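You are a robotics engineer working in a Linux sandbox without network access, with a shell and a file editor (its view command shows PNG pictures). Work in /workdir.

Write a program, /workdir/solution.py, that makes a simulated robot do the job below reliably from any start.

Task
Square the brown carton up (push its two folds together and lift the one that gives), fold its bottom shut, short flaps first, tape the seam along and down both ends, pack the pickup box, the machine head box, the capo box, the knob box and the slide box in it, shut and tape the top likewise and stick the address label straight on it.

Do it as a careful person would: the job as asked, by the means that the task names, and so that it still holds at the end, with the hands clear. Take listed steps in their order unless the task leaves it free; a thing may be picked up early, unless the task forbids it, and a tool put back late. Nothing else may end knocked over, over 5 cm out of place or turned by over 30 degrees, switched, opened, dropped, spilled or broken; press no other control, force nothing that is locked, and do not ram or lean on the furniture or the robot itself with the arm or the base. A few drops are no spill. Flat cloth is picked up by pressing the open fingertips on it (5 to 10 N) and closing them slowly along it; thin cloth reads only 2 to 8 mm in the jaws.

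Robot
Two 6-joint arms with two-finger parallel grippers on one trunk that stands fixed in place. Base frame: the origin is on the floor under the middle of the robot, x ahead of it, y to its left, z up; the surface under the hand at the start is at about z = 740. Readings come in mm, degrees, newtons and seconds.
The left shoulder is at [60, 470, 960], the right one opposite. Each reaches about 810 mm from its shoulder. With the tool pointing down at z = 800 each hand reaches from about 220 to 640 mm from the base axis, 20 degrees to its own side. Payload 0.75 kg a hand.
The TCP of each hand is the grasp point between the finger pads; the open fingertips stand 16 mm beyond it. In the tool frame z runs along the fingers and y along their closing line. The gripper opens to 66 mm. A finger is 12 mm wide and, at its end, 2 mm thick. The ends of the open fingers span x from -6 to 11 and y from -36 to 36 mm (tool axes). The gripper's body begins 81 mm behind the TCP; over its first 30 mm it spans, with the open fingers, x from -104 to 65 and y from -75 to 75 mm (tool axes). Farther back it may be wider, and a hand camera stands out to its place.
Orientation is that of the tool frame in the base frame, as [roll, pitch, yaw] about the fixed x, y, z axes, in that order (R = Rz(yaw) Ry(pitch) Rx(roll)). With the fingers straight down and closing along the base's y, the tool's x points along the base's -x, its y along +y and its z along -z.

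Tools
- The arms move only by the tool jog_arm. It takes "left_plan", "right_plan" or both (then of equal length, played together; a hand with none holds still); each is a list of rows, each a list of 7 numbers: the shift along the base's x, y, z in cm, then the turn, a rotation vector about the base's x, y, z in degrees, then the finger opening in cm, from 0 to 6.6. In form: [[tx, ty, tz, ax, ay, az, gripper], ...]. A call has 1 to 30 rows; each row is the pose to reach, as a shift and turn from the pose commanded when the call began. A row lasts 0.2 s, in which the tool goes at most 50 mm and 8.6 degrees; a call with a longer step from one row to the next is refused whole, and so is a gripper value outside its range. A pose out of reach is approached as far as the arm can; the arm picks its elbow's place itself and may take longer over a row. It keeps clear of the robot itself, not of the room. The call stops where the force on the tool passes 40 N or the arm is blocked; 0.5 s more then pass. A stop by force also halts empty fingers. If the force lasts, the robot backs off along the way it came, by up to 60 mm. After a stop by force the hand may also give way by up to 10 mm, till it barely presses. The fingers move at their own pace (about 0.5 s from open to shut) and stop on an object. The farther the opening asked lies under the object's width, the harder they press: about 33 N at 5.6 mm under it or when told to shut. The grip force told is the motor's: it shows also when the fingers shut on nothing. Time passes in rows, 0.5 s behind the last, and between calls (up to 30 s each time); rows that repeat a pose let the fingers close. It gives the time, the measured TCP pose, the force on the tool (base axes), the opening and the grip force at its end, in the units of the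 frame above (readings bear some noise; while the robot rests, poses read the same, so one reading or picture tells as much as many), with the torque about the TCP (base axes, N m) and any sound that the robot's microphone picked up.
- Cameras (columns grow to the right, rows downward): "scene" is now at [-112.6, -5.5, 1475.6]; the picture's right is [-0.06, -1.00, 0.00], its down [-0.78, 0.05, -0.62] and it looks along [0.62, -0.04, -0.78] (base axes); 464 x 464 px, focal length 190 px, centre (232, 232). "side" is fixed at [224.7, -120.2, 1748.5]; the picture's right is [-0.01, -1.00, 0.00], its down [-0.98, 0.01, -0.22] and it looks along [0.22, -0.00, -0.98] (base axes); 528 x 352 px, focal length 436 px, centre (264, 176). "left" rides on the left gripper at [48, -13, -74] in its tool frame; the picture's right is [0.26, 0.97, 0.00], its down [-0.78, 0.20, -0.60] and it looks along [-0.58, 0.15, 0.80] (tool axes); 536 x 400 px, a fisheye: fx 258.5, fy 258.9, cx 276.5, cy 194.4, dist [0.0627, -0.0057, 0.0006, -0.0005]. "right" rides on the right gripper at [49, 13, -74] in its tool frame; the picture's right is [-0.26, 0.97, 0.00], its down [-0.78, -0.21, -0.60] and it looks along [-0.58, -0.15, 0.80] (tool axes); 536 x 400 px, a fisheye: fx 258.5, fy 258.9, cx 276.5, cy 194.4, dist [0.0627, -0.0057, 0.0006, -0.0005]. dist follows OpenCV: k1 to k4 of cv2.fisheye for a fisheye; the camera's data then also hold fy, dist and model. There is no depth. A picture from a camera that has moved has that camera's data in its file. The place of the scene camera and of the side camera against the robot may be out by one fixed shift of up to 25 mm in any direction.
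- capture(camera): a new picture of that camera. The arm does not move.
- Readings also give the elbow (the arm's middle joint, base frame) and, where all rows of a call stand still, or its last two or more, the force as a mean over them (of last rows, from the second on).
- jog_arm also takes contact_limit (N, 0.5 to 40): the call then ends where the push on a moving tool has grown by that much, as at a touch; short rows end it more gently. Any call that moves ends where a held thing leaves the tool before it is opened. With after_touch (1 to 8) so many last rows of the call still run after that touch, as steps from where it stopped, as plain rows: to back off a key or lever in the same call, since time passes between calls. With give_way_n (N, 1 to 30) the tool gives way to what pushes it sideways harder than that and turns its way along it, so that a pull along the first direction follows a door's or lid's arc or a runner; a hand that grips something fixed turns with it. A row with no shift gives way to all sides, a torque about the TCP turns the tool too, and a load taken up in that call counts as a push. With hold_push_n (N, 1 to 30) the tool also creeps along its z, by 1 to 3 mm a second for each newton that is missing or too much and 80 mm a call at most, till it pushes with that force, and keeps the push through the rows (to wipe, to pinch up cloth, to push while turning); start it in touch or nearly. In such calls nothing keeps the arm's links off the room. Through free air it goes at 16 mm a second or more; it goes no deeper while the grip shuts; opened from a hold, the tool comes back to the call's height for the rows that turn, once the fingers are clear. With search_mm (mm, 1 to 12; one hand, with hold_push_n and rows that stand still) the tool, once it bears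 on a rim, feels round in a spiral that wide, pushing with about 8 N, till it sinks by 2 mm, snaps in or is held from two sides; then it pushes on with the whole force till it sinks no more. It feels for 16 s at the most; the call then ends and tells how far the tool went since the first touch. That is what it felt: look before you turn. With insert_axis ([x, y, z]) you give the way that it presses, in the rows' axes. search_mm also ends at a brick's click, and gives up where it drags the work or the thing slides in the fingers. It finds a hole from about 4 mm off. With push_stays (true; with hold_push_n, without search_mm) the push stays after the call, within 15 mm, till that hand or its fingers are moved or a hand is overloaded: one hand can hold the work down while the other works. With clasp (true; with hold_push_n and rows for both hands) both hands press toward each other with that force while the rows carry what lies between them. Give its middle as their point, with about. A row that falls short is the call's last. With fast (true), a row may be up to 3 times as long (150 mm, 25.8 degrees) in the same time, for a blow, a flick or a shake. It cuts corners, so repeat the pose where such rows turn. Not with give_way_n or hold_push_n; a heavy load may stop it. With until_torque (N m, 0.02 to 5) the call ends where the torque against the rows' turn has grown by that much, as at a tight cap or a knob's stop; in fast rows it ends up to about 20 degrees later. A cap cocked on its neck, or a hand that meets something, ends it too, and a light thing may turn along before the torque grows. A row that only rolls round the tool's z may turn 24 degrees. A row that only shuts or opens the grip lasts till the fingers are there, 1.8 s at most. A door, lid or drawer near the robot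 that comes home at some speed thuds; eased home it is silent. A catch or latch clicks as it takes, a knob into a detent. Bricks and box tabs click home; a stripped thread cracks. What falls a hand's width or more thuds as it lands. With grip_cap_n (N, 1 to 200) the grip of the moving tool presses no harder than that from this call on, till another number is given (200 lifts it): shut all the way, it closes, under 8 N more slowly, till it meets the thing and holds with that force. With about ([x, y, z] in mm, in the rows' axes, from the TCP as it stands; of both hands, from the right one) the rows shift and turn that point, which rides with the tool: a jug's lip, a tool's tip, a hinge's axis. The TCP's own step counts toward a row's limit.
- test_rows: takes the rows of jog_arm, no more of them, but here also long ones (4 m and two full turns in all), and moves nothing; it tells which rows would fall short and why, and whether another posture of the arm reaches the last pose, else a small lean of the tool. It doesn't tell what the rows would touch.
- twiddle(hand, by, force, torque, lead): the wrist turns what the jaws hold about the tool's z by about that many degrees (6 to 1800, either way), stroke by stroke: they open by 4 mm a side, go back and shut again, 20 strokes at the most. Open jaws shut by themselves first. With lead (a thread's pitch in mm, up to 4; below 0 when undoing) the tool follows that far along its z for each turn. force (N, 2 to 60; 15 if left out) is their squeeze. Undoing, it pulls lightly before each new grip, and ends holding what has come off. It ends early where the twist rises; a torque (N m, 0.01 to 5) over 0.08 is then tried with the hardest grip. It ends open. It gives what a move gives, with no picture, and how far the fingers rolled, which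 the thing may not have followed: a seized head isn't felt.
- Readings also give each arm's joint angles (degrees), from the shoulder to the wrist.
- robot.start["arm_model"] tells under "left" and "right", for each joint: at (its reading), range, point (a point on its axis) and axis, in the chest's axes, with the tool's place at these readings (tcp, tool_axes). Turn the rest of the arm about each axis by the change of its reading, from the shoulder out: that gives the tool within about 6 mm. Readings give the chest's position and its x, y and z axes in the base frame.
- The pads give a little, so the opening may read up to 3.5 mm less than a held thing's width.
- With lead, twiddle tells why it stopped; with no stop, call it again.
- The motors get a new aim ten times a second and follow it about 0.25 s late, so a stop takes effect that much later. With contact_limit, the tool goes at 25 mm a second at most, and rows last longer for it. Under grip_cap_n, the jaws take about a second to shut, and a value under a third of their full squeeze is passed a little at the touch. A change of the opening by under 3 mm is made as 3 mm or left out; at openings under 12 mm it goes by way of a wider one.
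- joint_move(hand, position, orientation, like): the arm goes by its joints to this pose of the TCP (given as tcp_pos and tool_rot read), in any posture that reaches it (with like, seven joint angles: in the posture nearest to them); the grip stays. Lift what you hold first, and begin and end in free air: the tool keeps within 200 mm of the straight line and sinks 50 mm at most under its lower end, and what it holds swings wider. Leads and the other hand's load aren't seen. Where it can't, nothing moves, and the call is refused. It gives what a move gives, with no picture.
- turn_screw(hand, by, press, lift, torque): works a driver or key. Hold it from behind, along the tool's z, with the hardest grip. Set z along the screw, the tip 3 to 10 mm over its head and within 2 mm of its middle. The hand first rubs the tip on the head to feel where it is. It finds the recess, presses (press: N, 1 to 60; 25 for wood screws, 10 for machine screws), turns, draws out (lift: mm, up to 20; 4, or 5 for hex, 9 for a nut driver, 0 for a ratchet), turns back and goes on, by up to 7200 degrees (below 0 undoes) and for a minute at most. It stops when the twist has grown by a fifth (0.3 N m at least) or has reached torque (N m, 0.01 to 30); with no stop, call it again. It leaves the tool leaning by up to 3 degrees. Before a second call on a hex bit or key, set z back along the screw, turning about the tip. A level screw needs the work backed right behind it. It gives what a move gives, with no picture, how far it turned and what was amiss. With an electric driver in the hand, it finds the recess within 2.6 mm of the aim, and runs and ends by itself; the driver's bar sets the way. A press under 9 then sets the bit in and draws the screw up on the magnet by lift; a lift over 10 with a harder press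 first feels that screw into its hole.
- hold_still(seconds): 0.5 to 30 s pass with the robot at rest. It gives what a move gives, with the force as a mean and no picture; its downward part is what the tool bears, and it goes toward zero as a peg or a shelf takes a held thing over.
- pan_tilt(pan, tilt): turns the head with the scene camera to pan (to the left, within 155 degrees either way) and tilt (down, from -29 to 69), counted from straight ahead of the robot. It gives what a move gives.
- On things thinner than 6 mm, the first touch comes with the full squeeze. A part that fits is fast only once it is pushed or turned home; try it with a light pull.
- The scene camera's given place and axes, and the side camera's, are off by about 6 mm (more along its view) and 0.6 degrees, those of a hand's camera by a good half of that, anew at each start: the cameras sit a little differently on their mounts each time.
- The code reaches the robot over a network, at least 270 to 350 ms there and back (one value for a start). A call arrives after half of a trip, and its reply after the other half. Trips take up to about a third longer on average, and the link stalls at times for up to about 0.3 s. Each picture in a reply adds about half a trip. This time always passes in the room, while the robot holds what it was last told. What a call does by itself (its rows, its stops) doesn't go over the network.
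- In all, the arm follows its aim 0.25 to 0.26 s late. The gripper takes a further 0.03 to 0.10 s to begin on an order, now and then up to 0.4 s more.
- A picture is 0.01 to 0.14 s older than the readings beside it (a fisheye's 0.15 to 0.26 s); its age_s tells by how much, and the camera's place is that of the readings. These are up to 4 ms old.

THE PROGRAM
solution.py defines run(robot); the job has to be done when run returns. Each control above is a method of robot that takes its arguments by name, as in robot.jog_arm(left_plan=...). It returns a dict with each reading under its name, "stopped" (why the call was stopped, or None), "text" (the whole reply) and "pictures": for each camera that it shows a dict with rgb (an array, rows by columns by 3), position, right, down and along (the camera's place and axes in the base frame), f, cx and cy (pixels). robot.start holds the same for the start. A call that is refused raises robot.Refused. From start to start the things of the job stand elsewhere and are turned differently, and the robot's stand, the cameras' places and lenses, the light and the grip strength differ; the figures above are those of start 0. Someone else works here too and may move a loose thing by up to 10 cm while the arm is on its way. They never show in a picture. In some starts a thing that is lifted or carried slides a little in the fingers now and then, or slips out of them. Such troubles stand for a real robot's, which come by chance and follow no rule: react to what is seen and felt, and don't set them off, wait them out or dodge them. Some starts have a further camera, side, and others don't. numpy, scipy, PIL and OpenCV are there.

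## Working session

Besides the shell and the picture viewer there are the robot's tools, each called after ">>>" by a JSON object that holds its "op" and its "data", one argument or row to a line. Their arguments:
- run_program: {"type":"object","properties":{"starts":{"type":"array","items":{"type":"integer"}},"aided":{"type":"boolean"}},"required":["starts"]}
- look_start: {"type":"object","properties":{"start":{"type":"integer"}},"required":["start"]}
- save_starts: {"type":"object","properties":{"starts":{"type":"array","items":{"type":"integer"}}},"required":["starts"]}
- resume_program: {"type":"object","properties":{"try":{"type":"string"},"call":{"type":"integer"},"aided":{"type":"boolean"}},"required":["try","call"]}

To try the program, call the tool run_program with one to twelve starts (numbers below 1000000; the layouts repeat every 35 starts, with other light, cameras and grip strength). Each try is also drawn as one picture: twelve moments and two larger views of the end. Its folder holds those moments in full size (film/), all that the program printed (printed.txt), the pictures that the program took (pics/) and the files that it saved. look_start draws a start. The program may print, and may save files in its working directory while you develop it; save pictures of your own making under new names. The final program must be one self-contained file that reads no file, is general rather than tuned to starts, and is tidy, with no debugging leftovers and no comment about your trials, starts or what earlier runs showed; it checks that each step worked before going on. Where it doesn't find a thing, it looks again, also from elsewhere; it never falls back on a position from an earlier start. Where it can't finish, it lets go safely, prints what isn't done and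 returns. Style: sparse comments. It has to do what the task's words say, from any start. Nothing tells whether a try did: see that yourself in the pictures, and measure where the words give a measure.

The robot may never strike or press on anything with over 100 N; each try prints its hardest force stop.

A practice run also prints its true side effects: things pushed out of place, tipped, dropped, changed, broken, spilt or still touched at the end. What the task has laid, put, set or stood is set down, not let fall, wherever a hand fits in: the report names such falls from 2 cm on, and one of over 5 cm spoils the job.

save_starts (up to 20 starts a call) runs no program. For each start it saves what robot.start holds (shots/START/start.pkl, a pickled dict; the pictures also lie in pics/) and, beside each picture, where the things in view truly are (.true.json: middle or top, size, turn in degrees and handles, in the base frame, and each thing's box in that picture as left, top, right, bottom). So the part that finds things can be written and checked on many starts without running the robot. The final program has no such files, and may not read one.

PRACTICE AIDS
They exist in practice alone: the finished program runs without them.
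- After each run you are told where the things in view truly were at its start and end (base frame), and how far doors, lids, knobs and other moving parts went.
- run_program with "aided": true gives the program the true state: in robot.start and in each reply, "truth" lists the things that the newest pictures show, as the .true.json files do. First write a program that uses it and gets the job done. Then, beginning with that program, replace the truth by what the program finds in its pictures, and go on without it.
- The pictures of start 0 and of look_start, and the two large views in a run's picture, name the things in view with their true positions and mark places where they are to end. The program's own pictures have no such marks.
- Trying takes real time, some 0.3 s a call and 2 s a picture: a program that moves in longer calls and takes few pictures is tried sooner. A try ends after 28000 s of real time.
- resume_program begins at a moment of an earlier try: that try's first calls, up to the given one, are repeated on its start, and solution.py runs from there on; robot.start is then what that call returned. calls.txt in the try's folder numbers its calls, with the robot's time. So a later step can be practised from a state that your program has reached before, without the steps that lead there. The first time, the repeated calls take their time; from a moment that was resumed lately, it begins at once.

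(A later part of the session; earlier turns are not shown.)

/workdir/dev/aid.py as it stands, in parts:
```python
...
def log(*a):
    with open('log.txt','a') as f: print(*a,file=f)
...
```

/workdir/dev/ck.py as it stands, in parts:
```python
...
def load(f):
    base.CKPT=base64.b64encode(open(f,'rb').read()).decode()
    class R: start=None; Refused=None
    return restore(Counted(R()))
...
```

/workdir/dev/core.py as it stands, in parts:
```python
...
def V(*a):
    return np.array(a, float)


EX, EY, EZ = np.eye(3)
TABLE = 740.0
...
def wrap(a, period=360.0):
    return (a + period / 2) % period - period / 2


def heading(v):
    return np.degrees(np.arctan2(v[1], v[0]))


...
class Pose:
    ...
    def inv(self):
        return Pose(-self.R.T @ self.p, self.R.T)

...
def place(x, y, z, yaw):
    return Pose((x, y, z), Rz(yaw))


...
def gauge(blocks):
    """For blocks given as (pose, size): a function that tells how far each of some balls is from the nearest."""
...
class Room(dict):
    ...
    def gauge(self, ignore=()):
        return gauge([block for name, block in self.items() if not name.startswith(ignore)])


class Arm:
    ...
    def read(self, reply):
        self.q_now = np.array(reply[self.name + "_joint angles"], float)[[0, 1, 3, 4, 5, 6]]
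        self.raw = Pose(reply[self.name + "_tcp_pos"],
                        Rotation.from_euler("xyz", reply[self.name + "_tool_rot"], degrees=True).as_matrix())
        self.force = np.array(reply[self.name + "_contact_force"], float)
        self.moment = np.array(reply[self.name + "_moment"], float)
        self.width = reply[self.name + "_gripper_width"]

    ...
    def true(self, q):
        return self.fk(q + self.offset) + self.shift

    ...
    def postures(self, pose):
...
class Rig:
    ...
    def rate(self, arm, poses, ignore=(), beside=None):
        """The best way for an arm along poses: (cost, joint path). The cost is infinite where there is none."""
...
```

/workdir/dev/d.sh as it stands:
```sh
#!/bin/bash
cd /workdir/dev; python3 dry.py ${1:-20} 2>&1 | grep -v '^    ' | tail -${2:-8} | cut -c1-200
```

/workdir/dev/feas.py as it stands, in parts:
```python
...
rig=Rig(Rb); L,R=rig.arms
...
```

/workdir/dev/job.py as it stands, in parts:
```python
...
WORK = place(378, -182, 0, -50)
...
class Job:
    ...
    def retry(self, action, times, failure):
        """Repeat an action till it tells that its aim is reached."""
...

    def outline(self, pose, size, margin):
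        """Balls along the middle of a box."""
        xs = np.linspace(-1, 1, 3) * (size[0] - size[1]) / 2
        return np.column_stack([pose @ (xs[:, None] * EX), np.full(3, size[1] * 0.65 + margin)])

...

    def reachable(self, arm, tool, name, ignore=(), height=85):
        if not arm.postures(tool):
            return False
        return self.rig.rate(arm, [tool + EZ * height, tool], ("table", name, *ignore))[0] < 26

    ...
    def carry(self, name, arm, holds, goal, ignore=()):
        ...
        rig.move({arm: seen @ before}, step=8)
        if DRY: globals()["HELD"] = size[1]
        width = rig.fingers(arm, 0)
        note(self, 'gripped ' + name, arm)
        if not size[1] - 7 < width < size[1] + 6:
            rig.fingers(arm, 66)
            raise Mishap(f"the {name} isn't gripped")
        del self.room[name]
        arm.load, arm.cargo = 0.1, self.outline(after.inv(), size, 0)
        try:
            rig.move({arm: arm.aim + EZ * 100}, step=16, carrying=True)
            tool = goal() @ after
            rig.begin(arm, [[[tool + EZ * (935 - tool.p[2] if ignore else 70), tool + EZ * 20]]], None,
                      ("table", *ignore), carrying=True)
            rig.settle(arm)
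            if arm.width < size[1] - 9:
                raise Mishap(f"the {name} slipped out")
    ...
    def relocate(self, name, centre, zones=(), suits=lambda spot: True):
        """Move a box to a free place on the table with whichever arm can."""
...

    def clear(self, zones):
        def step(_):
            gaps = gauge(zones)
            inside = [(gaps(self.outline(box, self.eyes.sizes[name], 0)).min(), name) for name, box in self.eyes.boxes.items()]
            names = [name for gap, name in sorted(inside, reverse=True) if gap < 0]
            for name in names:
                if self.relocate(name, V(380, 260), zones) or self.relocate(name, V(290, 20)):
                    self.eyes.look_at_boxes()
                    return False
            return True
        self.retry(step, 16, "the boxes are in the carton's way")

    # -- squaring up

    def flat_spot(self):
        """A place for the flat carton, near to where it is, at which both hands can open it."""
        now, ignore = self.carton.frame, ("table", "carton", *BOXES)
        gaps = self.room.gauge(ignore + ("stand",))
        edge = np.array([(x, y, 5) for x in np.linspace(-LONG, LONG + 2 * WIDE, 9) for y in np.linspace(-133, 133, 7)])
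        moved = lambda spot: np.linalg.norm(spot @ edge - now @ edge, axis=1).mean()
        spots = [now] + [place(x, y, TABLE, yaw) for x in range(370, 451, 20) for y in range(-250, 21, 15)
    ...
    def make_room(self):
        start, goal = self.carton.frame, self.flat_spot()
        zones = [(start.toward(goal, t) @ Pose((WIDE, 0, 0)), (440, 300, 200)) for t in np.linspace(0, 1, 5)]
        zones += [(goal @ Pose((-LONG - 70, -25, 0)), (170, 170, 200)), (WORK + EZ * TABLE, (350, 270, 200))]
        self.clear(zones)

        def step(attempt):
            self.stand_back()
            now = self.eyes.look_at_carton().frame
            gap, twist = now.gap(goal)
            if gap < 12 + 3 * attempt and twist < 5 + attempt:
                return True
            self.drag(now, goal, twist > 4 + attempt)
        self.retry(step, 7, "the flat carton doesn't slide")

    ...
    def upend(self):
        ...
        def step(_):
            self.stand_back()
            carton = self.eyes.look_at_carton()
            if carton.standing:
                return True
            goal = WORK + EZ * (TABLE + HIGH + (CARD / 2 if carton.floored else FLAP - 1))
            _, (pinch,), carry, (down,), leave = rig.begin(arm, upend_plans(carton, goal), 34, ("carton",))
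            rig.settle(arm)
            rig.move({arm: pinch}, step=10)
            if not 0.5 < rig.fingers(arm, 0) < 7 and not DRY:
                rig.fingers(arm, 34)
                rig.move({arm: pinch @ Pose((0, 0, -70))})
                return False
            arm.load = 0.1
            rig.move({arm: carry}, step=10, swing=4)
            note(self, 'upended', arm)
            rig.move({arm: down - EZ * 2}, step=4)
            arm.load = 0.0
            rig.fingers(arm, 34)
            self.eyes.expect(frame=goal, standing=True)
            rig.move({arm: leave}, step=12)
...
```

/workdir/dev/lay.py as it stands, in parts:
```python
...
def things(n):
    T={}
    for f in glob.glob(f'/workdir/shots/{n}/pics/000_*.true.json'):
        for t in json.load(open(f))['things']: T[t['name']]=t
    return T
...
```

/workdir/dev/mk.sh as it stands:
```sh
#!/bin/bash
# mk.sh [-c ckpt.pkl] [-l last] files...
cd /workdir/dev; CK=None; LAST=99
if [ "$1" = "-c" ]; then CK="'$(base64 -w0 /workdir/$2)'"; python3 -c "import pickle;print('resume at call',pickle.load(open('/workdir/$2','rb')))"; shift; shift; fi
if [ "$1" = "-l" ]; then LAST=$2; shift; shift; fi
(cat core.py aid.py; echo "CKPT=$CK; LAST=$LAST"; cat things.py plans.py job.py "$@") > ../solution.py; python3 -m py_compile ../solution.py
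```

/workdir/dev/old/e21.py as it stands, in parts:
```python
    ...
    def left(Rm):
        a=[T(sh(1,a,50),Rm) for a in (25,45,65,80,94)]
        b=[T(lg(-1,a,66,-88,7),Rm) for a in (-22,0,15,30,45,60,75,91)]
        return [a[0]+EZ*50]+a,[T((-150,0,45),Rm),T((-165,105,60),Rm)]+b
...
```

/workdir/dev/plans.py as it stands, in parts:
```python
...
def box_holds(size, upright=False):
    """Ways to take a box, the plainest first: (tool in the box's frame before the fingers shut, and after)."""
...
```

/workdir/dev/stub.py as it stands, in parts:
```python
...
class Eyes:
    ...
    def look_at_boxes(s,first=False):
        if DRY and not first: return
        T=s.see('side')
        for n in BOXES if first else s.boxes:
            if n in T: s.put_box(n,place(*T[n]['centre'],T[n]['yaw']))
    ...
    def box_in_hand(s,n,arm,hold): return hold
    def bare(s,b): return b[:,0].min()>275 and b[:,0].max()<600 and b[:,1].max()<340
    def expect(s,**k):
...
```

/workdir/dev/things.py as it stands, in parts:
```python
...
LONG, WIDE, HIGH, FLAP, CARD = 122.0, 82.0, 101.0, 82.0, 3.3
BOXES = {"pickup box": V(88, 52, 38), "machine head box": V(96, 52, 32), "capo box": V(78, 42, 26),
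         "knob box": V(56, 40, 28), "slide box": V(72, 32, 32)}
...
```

```bash
cd /workdir/dev; cat lay.py mont.py pics.sh p.sh q.sh ortho.py; ls ../shots/20 ../shots/20/pics; python3 - <<'E'
import sys; sys.path.insert(0,'.')
import json
for t in json.load(open('/workdir/shots/20/pics/000_side.true.json'))['things']: print({k:v for k,v in t.items() if k!='box'})
E
```

```text
import json,glob,numpy as np
from PIL import Image,ImageDraw
def things(n):
    T={}
    for f in glob.glob(f'/workdir/shots/{n}/pics/000_*.true.json'):
        for t in json.load(open(f))['things']: T[t['name']]=t
    return T
if __name__=='__main__':
    W,H=210,130; im=Image.new('RGB',(W*7,H*5),'white'); d=ImageDraw.Draw(im); k=0.14
    names=set()
    for n in range(35):
        T=things(n); ox,oy=(n%7)*W,(n//7)*H; names|=set(T)
        P=lambda x,y:(ox+W/2-y*k-10,oy+H-(x-50)*k)
        d.rectangle((ox,oy,ox+W,oy+H),outline='grey'); d.text((ox+2,oy+2),str(n),fill='black')
        def rect(c,yaw,a,b,col,fill=None):
            u=np.array([np.cos(np.radians(yaw)),np.sin(np.radians(yaw))]); v=np.array([-u[1],u[0]])
            d.polygon([P(*(np.array(c[:2])+u*i*a/2+v*j*b/2)) for i,j in((1,1),(1,-1),(-1,-1),(-1,1))],outline=col,fill=fill)
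        for s in (470,-470):
            x,y=P(60,s); pts=[P(60+560*np.cos(a),s+560*np.sin(a)) for a in np.radians(np.arange(-80,81,5))]
            d.line([p for p in pts if ox<p[0]<ox+W],fill=(210,210,210))
        for nm,t in T.items():
            if nm=='brown carton':
                u=np.array([np.cos(np.radians(t['yaw'])),np.sin(np.radians(t['yaw']))]); rect(np.array(t['centre'][:2])+82*u,t['yaw'],408,265,'brown',(235,210,170))
        for nm,t in T.items():
            if nm.endswith(' box'): rect(t['centre'],t['yaw'],*t['size'][:2],'blue','blue')
            if nm=='label feeder': rect(t['centre'],t['yaw'],*t['size'][:2],'black','black')
            if nm=='address label': rect(t['centre'],t['yaw'],*t['size'][:2],'magenta')
            if nm=='red tape gun': rect(t['centre'],t['yaw'],*t['size'][:2],'red'); x,y=P(*t['handles'][0][:2]); d.ellipse((x-2,y-2,x+2,y+2),fill='red')
        x,y=P(400,0); d.line((x-3,y,x+3,y),fill='green'); d.line((x,y-3,x,y+3),fill='green')
    im.save('/workdir/v/a.png'); print(names)
import sys
from PIL import Image, ImageDraw
# mont.py out scale cols files...
out,sc,cols=sys.argv[1],float(sys.argv[2]),int(sys.argv[3]); ims=[]
for f in sys.argv[4:]:
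    crop=None; rot=0
    if '@' in f:
        f,c=f.split('@'); c=[int(x) for x in c.split(',')]
        if len(c) in (1,5): rot=c[-1]
        if len(c)>=4: crop=c[:4]
    im=Image.open(f).convert('RGB')
    if crop: im=im.crop(crop)
    if rot: im=im.rotate(rot,expand=True)
    im=im.resize((int(im.width*sc),int(im.height*sc)),Image.LANCZOS); ImageDraw.Draw(im).text((2,2),f.split('/')[-1],fill='red'); ims.append(im)
w=max(i.width for i in ims); h=max(i.height for i in ims)
W=Image.new('RGB',(w*min(cols,len(ims)),h*((len(ims)+cols-1)//cols)))
for j,im in enumerate(ims): W.paste(im,((j%cols)*w,(j//cols)*h))
W.save(out)
#!/bin/bash
# pics.sh cam scale cols [crop]  -> montage of newest run's pictures
cd /workdir; d=$(ls -d runs/* | tail -1); f=""
for p in $(ls $d/pics/*_$1.png | grep -v /000_); do f="$f $p${4:+@$4}"; done
python3 dev/mont.py v/a.png $2 $3 $f; echo $f | wc -w
#!/bin/bash
# print the newest run's log.txt
d=$(ls -d /workdir/runs/* | tail -1); echo $d; cut -c1-${2:-230} $d/log.txt | ${1:-cat}
#!/bin/bash
/workdir/dev/p.sh cat 400 | sed -E 's/ [bfrl]tf=[-0-9.]*//g; s/ (bw|rw)=[-0-9.]*//g; s/ w[0-9.]+//g; s/ tilt90//; s/ +/ /g; s/\[ /[/g' | if [ -z "$1" ]; then sed -E 's/ [lr]\[[^]]*\]//g'; else cat; fi
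from base import *
import sys,pickle
from PIL import Image
ims=[]
for n in sys.argv[1:]:
    st=pickle.load(open(f'/workdir/shots/{n}/start.pkl','rb'))
    y,x=np.meshgrid(np.arange(900,-900,-2.4),np.arange(900,100,-2.4))
    pts=np.stack([x,y,np.full_like(x,745)],-1); o=None
    for k in ('scene','side'):
        c=Camera(st['pictures'][k]); m=c.project(pts).astype(np.float32)
        im=cv2.remap(np.array(c.rgb),m[...,0],m[...,1],cv2.INTER_CUBIC); ok=cv2.remap(np.ones(c.rgb.shape[:2],np.uint8),m[...,0],m[...,1],cv2.INTER_NEAREST)>0
        o=im if o is None else np.where(ok[...,None],im,o)
    o=o.copy()
    for g in range(-800,801,200): o[::4,int((900-g)/2.4)]=(255,255,255) if g else (255,0,0)
    for g in range(200,801,200): o[int((900-g)/2.4),::4]=(255,255,255)
    cv2.putText(o,n,(5,20),0,0.7,(255,0,0),2); ims.append(o)
Image.fromarray(np.vstack([np.hstack(ims[i:i+2]) for i in range(0,len(ims),2)])).save('/workdir/v/a.png')
../shots/20:
pics
start.pkl

../shots/20/pics:
000_left.json
000_left.png
000_left.true.json
000_right.json
000_right.png
000_right.true.json
000_scene.json
000_scene.png
000_scene.true.json
000_side.json
000_side.png
000_side.true.json
{'name': 'brown carton', 'centre': [449.0, -114.0, 742.0], 'size': [240.0, 101.0, 4.0], 'yaw': -72.0, 'tilt': 0, 'foot_top_z': [740.0, 743.0]}
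{'name': 'pickup box', 'centre': [465.0, 287.0, 759.0], 'size': [88.0, 52.0, 38.0], 'yaw': 102.0, 'tilt': 0, 'foot_top_z': [740.0, 778.0]}
{'name': 'brown carton inside', 'top': [407.0, -128.0, 823.0], 'size': [228.0, 148.0], 'yaw': -72.0}
{'name': 'machine head box', 'centre': [428.0, 164.0, 756.0], 'size': [96.0, 52.0, 32.0], 'yaw': 68.0, 'tilt': 0, 'foot_top_z': [740.0, 772.0]}
{'name': 'capo box', 'centre': [327.0, 122.0, 753.0], 'size': [78.0, 42.0, 26.0], 'yaw': 124.0, 'tilt': 0, 'foot_top_z': [740.0, 766.0]}
{'name': 'knob box', 'centre': [588.0, 58.0, 754.0], 'size': [56.0, 40.0, 28.0], 'yaw': -26.0, 'tilt': 0, 'foot_top_z': [740.0, 768.0]}
{'name': 'slide box', 'centre': [621.0, -58.0, 756.0], 'size': [72.0, 32.0, 32.0], 'yaw': -55.0, 'tilt': 0, 'foot_top_z': [740.0, 772.0]}
{'name': 'address label', 'centre': [580.0, 274.0, 815.0], 'size': [76.0, 114.0, 0.0], 'yaw': -99.0, 'tilt': 0, 'foot_top_z': [814.0, 816.0]}
{'name': 'brown carton left bottom flap', 'centre': [353.0, -104.0, 748.0], 'handles': [[331.0, -138.0, 749.0]], 'moves': 'turns', 'axis': [0.31, -0.95, 0.03], 'pivot': [392.0, -91.0, 748.0], 'now': 0.0, 'shut_open': [90.0, 0.0]}
{'name': 'brown carton front bottom flap', 'centre': [362.0, -143.0, 742.0], 'handles': [[319.0, -116.0, 742.0]], 'moves': 'turns', 'axis': [-0.31, 0.95, 0.0], 'pivot': [401.0, -130.0, 742.0], 'now': 0.0, 'shut_open': [90.0, 0.0]}
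{'name': 'brown carton left wall', 'centre': [436.0, -76.0, 748.0], 'moves': 'turns', 'axis': [-0.95, -0.31, 0.0], 'pivot': [462.0, -152.0, 749.0], 'now': 2.0, 'shut_open': [90.0, 0.0]}
{'name': 'brown carton back bottom flap', 'centre': [413.0, -295.0, 751.0], 'handles': [[394.0, -342.0, 751.0]], 'moves': 'turns', 'axis': [0.31, -0.95, 0.0], 'pivot': [451.0, -282.0, 751.0], 'now': 0.0, 'shut_open': [90.0, 0.0]}
{'name': 'brown carton back wall', 'centre': [499.0, -266.0, 751.0], 'moves': 'turns', 'axis': [-0.95, -0.31, 0.0], 'pivot': [537.0, -380.0, 749.0], 'now': 178.0, 'shut_open': [90.0, 0.0]}
{'name': 'brown carton left top flap', 'centre': [519.0, -49.0, 748.0], 'handles': [[550.0, -39.0, 748.0]], 'moves': 'turns', 'axis': [-0.31, 0.95, -0.03], 'pivot': [481.0, -62.0, 748.0], 'now': 0.0, 'shut_open': [90.0, 0.0]}
{'name': 'brown carton front top flap', 'centre': [536.0, -86.0, 742.0], 'handles': [[566.0, -76.0, 742.0]], 'moves': 'turns', 'axis': [0.31, -0.95, 0.0], 'pivot': [497.0, -98.0, 742.0], 'now': 0.0, 'shut_open': [90.0, 0.0]}
{'name': 'brown carton back top flap', 'centre': [586.0, -237.0, 751.0], 'handles': [[617.0, -227.0, 751.0]], 'moves': 'turns', 'axis': [-0.31, 0.95, 0.0], 'pivot': [547.0, -250.0, 751.0], 'now': 0.0, 'shut_open': [90.0, 0.0]}
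```

View /workdir/shots/20/pics/000_side.png

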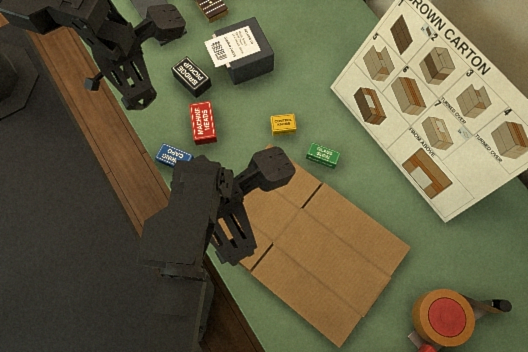

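```bash
cd /workdir/dev; python3 ortho.py 20 0 24 26 31 7
```

```text
(no output)
```

View /workdir/v/a.png

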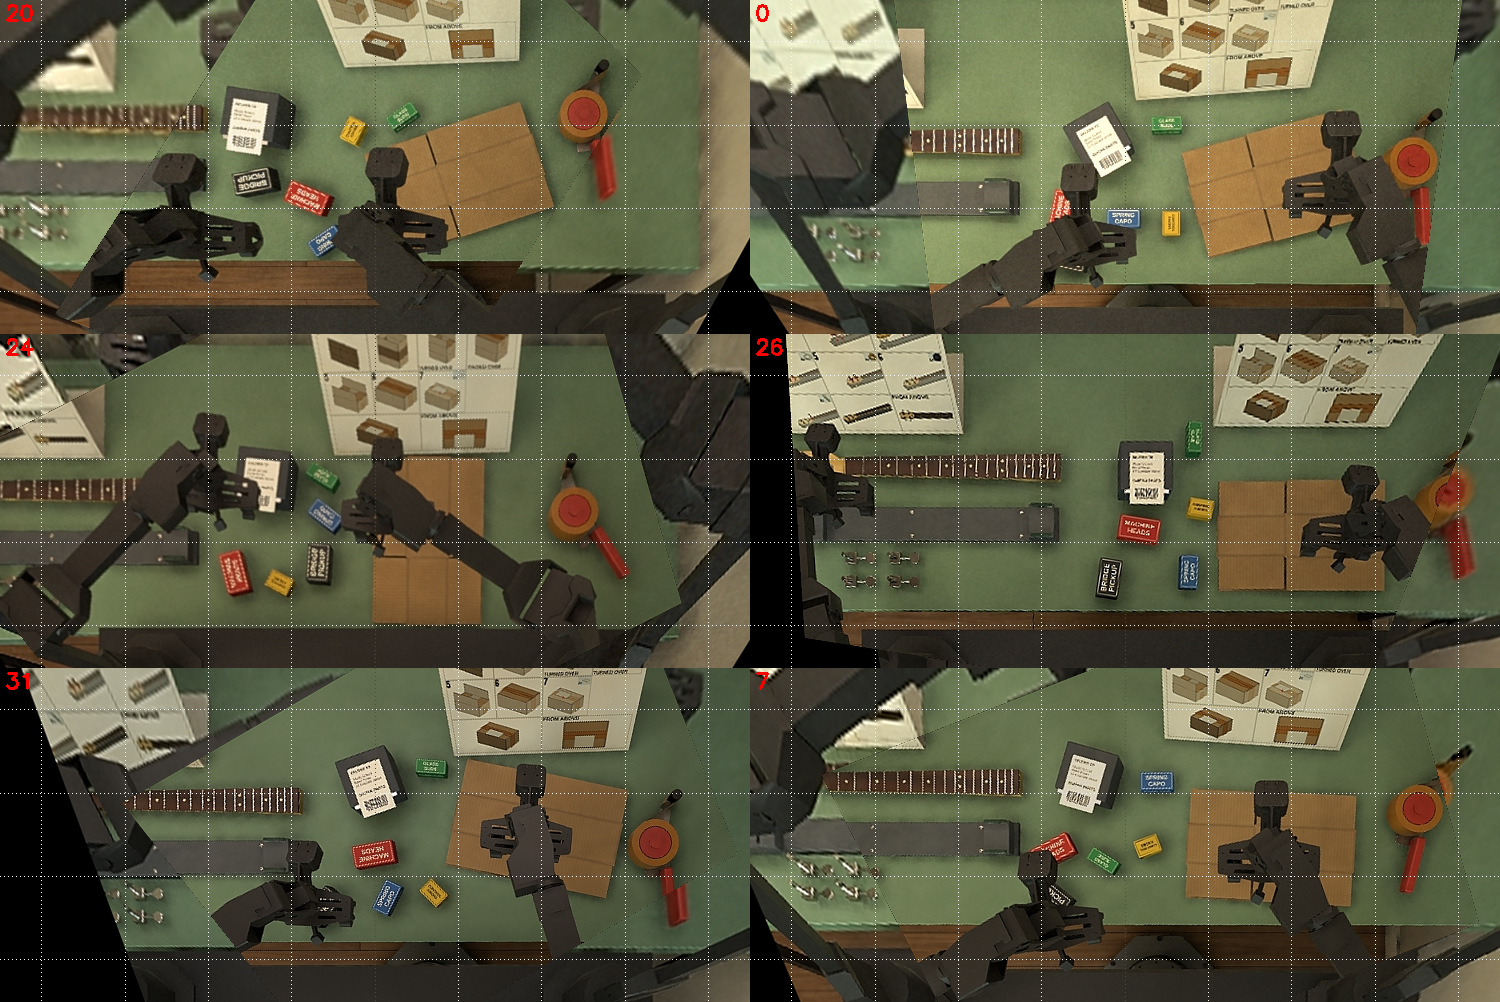

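```bash
cd /workdir/dev; python3 - <<'E'
s=open('job.py').read()
old=s[s.index("    def outline(self, pose, size, margin):"):s.index("    def reachable(self")]
new='''    def outline(self, pose, size, ends=0.0, sides=0.0):
        """Points all over a box's top, with margins, as balls without size."""
        points = [(x * (size[0] / 2 + ends), y * (size[1] / 2 + sides), size[2] / 2 - 8)
                  for x in np.linspace(-1, 1, 5) for y in np.linspace(-1, 1, 4)]
        return np.column_stack([pose @ np.array(points), np.zeros(len(points))])

    def spots(self, name, centre, zones=()):
        """Free places for a box on the table, the nearest to a point first."""
        size = self.eyes.sizes[name]
        blocks = [block for other, block in self.room.items() if other not in ("table", "stand", name)]
        fingers = [(box, V(36, self.eyes.sizes[other][1] + 44, 80)) for other, box in self.eyes.boxes.items() if other != name]
        gaps, clear = gauge(blocks), gauge(blocks + fingers + list(zones))
        grid = [V(x, y, TABLE + size[2] / 2) for x in range(240, 620, 15) for y in range(-150, 500, 15)]
        for point in sorted(grid, key=lambda p: np.linalg.norm(p[:2] - centre)):
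            if clear(V(*point, size[1] / 2)[None])[0] > 0:
                for spot in (place(*point, yaw) for yaw in range(0, 360, 30)):
                    outline = self.outline(spot, size, 6, 6)
                    if (clear(outline).min() > 3 and gaps(self.outline(spot, size, -20, 20)).min() > 3
                            and self.eyes.bare(outline)):
                        yield spot

'''
s=s.replace(old,new)
s=s.replace("arm.load, arm.cargo = 0.1, self.outline(after.inv(), size, 0)",
"""arm.load = 0.1
        arm.cargo = np.column_stack([after.inv() @ (V(-1, 0, 1)[:, None] * EX * (size[0] - size[1]) / 2), [size[1] * 0.65] * 3])""")
old=s[s.index("    def clear(self, zones):"):s.index("    # -- squaring up")]
new='''    def clear(self, zones):
        def step(_):
            gaps = gauge(zones)
            inside = [(gaps(self.outline(box, self.eyes.sizes[name])).min(), name) for name, box in self.eyes.boxes.items()]
            names = [name for gap, name in sorted(inside, reverse=True) if gap < 0]
            log('in the way', names)
            for name in names:
                if self.relocate(name, V(380, 260), zones):
                    self.eyes.look_at_boxes()
                    return False
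            for name in names:
                if np.linalg.norm(self.eyes.boxes[name].p - self.left.shoulder) > 680 and self.relocate(name, V(300, 20)):
                    self.eyes.look_at_boxes()
                    return False
            return True
        self.retry(step, 16, "the boxes are in the carton's way")

'''
s=s.replace(old,new)
s=s.replace('''        zones += [(goal @ Pose((-LONG - 70, -25, 0)), (170, 170, 200)), (WORK + EZ * TABLE, (350, 270, 200))]
''','''        zones += [(goal @ Pose((-LONG - 30, 0, 0)), (70, 70, 200)), (WORK + EZ * TABLE, (330, 250, 200)),
                  (goal @ Pose((-LONG - 100, 0, 140)), (160, 110, 200))]
''')
open('job.py','w').write(s)
s=open('stub.py').read()
s=s.replace("return b[:,0].min()>275 and b[:,0].max()<600 and b[:,1].max()<340","return b[:,0].min()>285 and b[:,0].max()<680 and not np.any((b[:,1]>380)&(b[:,0]>420)) and b[:,1].max()<560")
open('stub.py','w').write(s)
E
./mk.sh stub.py && time ./d.sh; grep -v begin /tmp/dry/log.txt | cut -c1-160 | head -40
```

```text
Traceback (most recent call last):
  File "/workdir/dev/dry.py", line 48, in <module>
  File "/workdir/solution.py", line 1514, in run
  File "/workdir/solution.py", line 1126, in make_room
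  File "/workdir/solution.py", line 949, in retry
<run_path>.Trouble: the flat carton doesn't slide
===== 0 find the things t 0.0 call 0
CHECKPOINT 1 0
===== 1 make room t 0.0 call 0
flat spot 41.960685824210614 [ 448.8 -114.4  740. ] -72.0 [450. -70. 740.] -88.0
in the way ['machine head box', 'slide box', 'knob box']
relocate machine head box left [428. 164. 756.] [375. 255. 756.] 90.0
gripped machine head box t12 l e[0. 0. 0.] F[ 0.3 -0.6 -0.3] w52  | C[449, -114, 742] yaw-72 tilt0 bbf=0 btf=0 fbf=0 ftf=0 lbf=0 ltf=0 lw=2 
over t17 l e[0.  0.  0.1] F[ 0.3 -0.6 -0.3] w52  | C[449, -114, 742] yaw-72 tilt0 bbf=0 btf=0 fbf=0 ftf=0 lbf=0 ltf=0 lw=2 
down t19 l e[0.  0.  0.1] F[ 0.3 -0.6 -0.3] w52  | C[449, -114, 742] yaw-72 tilt0 bbf=0 btf=0 fbf=0 ftf=0 lbf=0 ltf=0 lw=2 
in the way ['slide box', 'knob box']
relocate knob box left [588.  58. 754.] [315. 315. 754.] 90.0
gripped knob box t31 l e[-1.8 -1.2 -2.9] F[ 0.3 -0.6 -0.3] w40  | C[449, -114, 742] yaw-72 tilt0 bbf=0 btf=0 fbf=0 ftf=0 lbf=0 ltf=0 lw=2 
over t40 l e[0.  0.  0.1] F[ 0.3 -0.6 -0.3] w40  | C[449, -114, 742] yaw-72 tilt0 bbf=0 btf=0 fbf=0 ftf=0 lbf=0 ltf=0 lw=2 
down t42 l e[-3.  -1.6 -0.7] F[ 0.3 -0.6 -0.3] w40  | C[449, -114, 742] yaw-72 tilt0 bbf=0 btf=0 fbf=0 ftf=0 lbf=0 ltf=0 lw=2 
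in the way ['slide box']
real	0m30.364s
user	0m30.254s
sys	0m0.090s
```

```bash
cd /workdir/dev; cat feas.py; cat > f4.py <<'E'
from feas import *
from lay import things
import pickle
for n in range(35):
    T=things(n); out=[]
    for name,size in BOXES.items():
        if name not in T: out.append(name+' unseen'); continue
        b=place(*T[name]['centre'],T[name]['yaw']); r=[]
        for arm in rig.arms:
            ok=None
            for k,(bf,af) in enumerate(box_holds(size)):
                t=b@bf
                if arm.postures(t) and rig.rate(arm,[t+EZ*85,t],('table',))[0]<26: ok=k; break
            r.append(ok)
        if all(k is None or k>60 for k in r):
            out.append(f"{name.split()[0]} {b.p[:2].round()} {r} "+' '.join(f"{a.name[0]}{np.linalg.norm((b.p-a.shoulder)[:2]):.0f}/{wrap(b.yaw-heading(b.p-a.shoulder),180):.0f}" for a in rig.arms))
    if out: print(n,out)
E
time python3 f4.py
```

```text
import pickle,sys,time
exec(open('core.py').read()+open('aid.py').read()+open('things.py').read()+open('plans.py').read())
log=lambda *a:None
class Rb: start=pickle.load(open('/workdir/shots/20/start.pkl','rb'))
rig=Rig(Rb); L,R=rig.arms
rig.room['back']=(Pose((800,-100,850)),(260,1400,220))
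def cost(arm,plans,ig=()):
    best=np.inf
    for k,p in enumerate(plans):
        c,path=rig.rate(arm,sum(p,[]),ig)
        if path: best=min(best,c-np.abs(path[0]-arm.q).max()/60)
        if best<1: break
    return '  -' if best>99 else f'{best:3.0f}'
hold=Pose(V(-52,-18.4,0),pointing(0,51,180))
def tape(F):
    R.cargo=np.zeros((0,4)); return cost(R,tape_plans(F,hold))
def table(name,f,xs,ys,yaws):
    print(name,' rows y',ys,' cols x',xs,'for yaw',yaws)
    for y in ys: print(f'{y:5d}',' | '.join(''.join(f(x,y,w) for x in xs) for w in yaws))
0 ['slide [606. -84.] [None, 105] l778/-44 r669/56']
2 ['knob [666. 139.] [None, None] l691/72 r859/-2']
4 ['slide [ 665. -127.] [None, None] l850/44 r695/-31']
5 ['slide [ 638. -185.] [None, 75] l874/-64 r644/41']
7 ['capo [620. -61.] [None, None] l772/-46 r693/55']
8 ['slide [591. 120.] [84, None] l636/-65 r794/34']
9 ['slide [606. -99.] [None, 104] l789/15 r660/-65']
10 ['slide [ 642. -175.] [None, 168] l869/-1 r652/-76']
12 ['slide [589.  50.] [203, None] l675/72 r742/-11']
13 ['slide [ 669. -123.] [None, None] l850/19 r701/-55']
15 ['slide [619. -41.] [None, 208] l757/27 r705/-53']
17 ['knob [ 654. -163.] [None, 249] l868/-57 r669/49']
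18 ['capo [568.  -8.] [91, 90] l698/38 r687/-47']
20 ['slide [621. -58.] [None, None] l770/-12 r696/89']
28 ['slide [653. 108.] [361, None] l695/69 r828/-6']
31 ['slide [ 643. -151.] [None, 209] l852/-47 r665/57']
32 ['slide [592.  52.] [102, None] l677/-53 r745/45']
33 ['slide [600.  93.] [102, None] l659/-59 r780/40']
real	0m6.131s
user	0m6.139s
sys	0m0.078s
```

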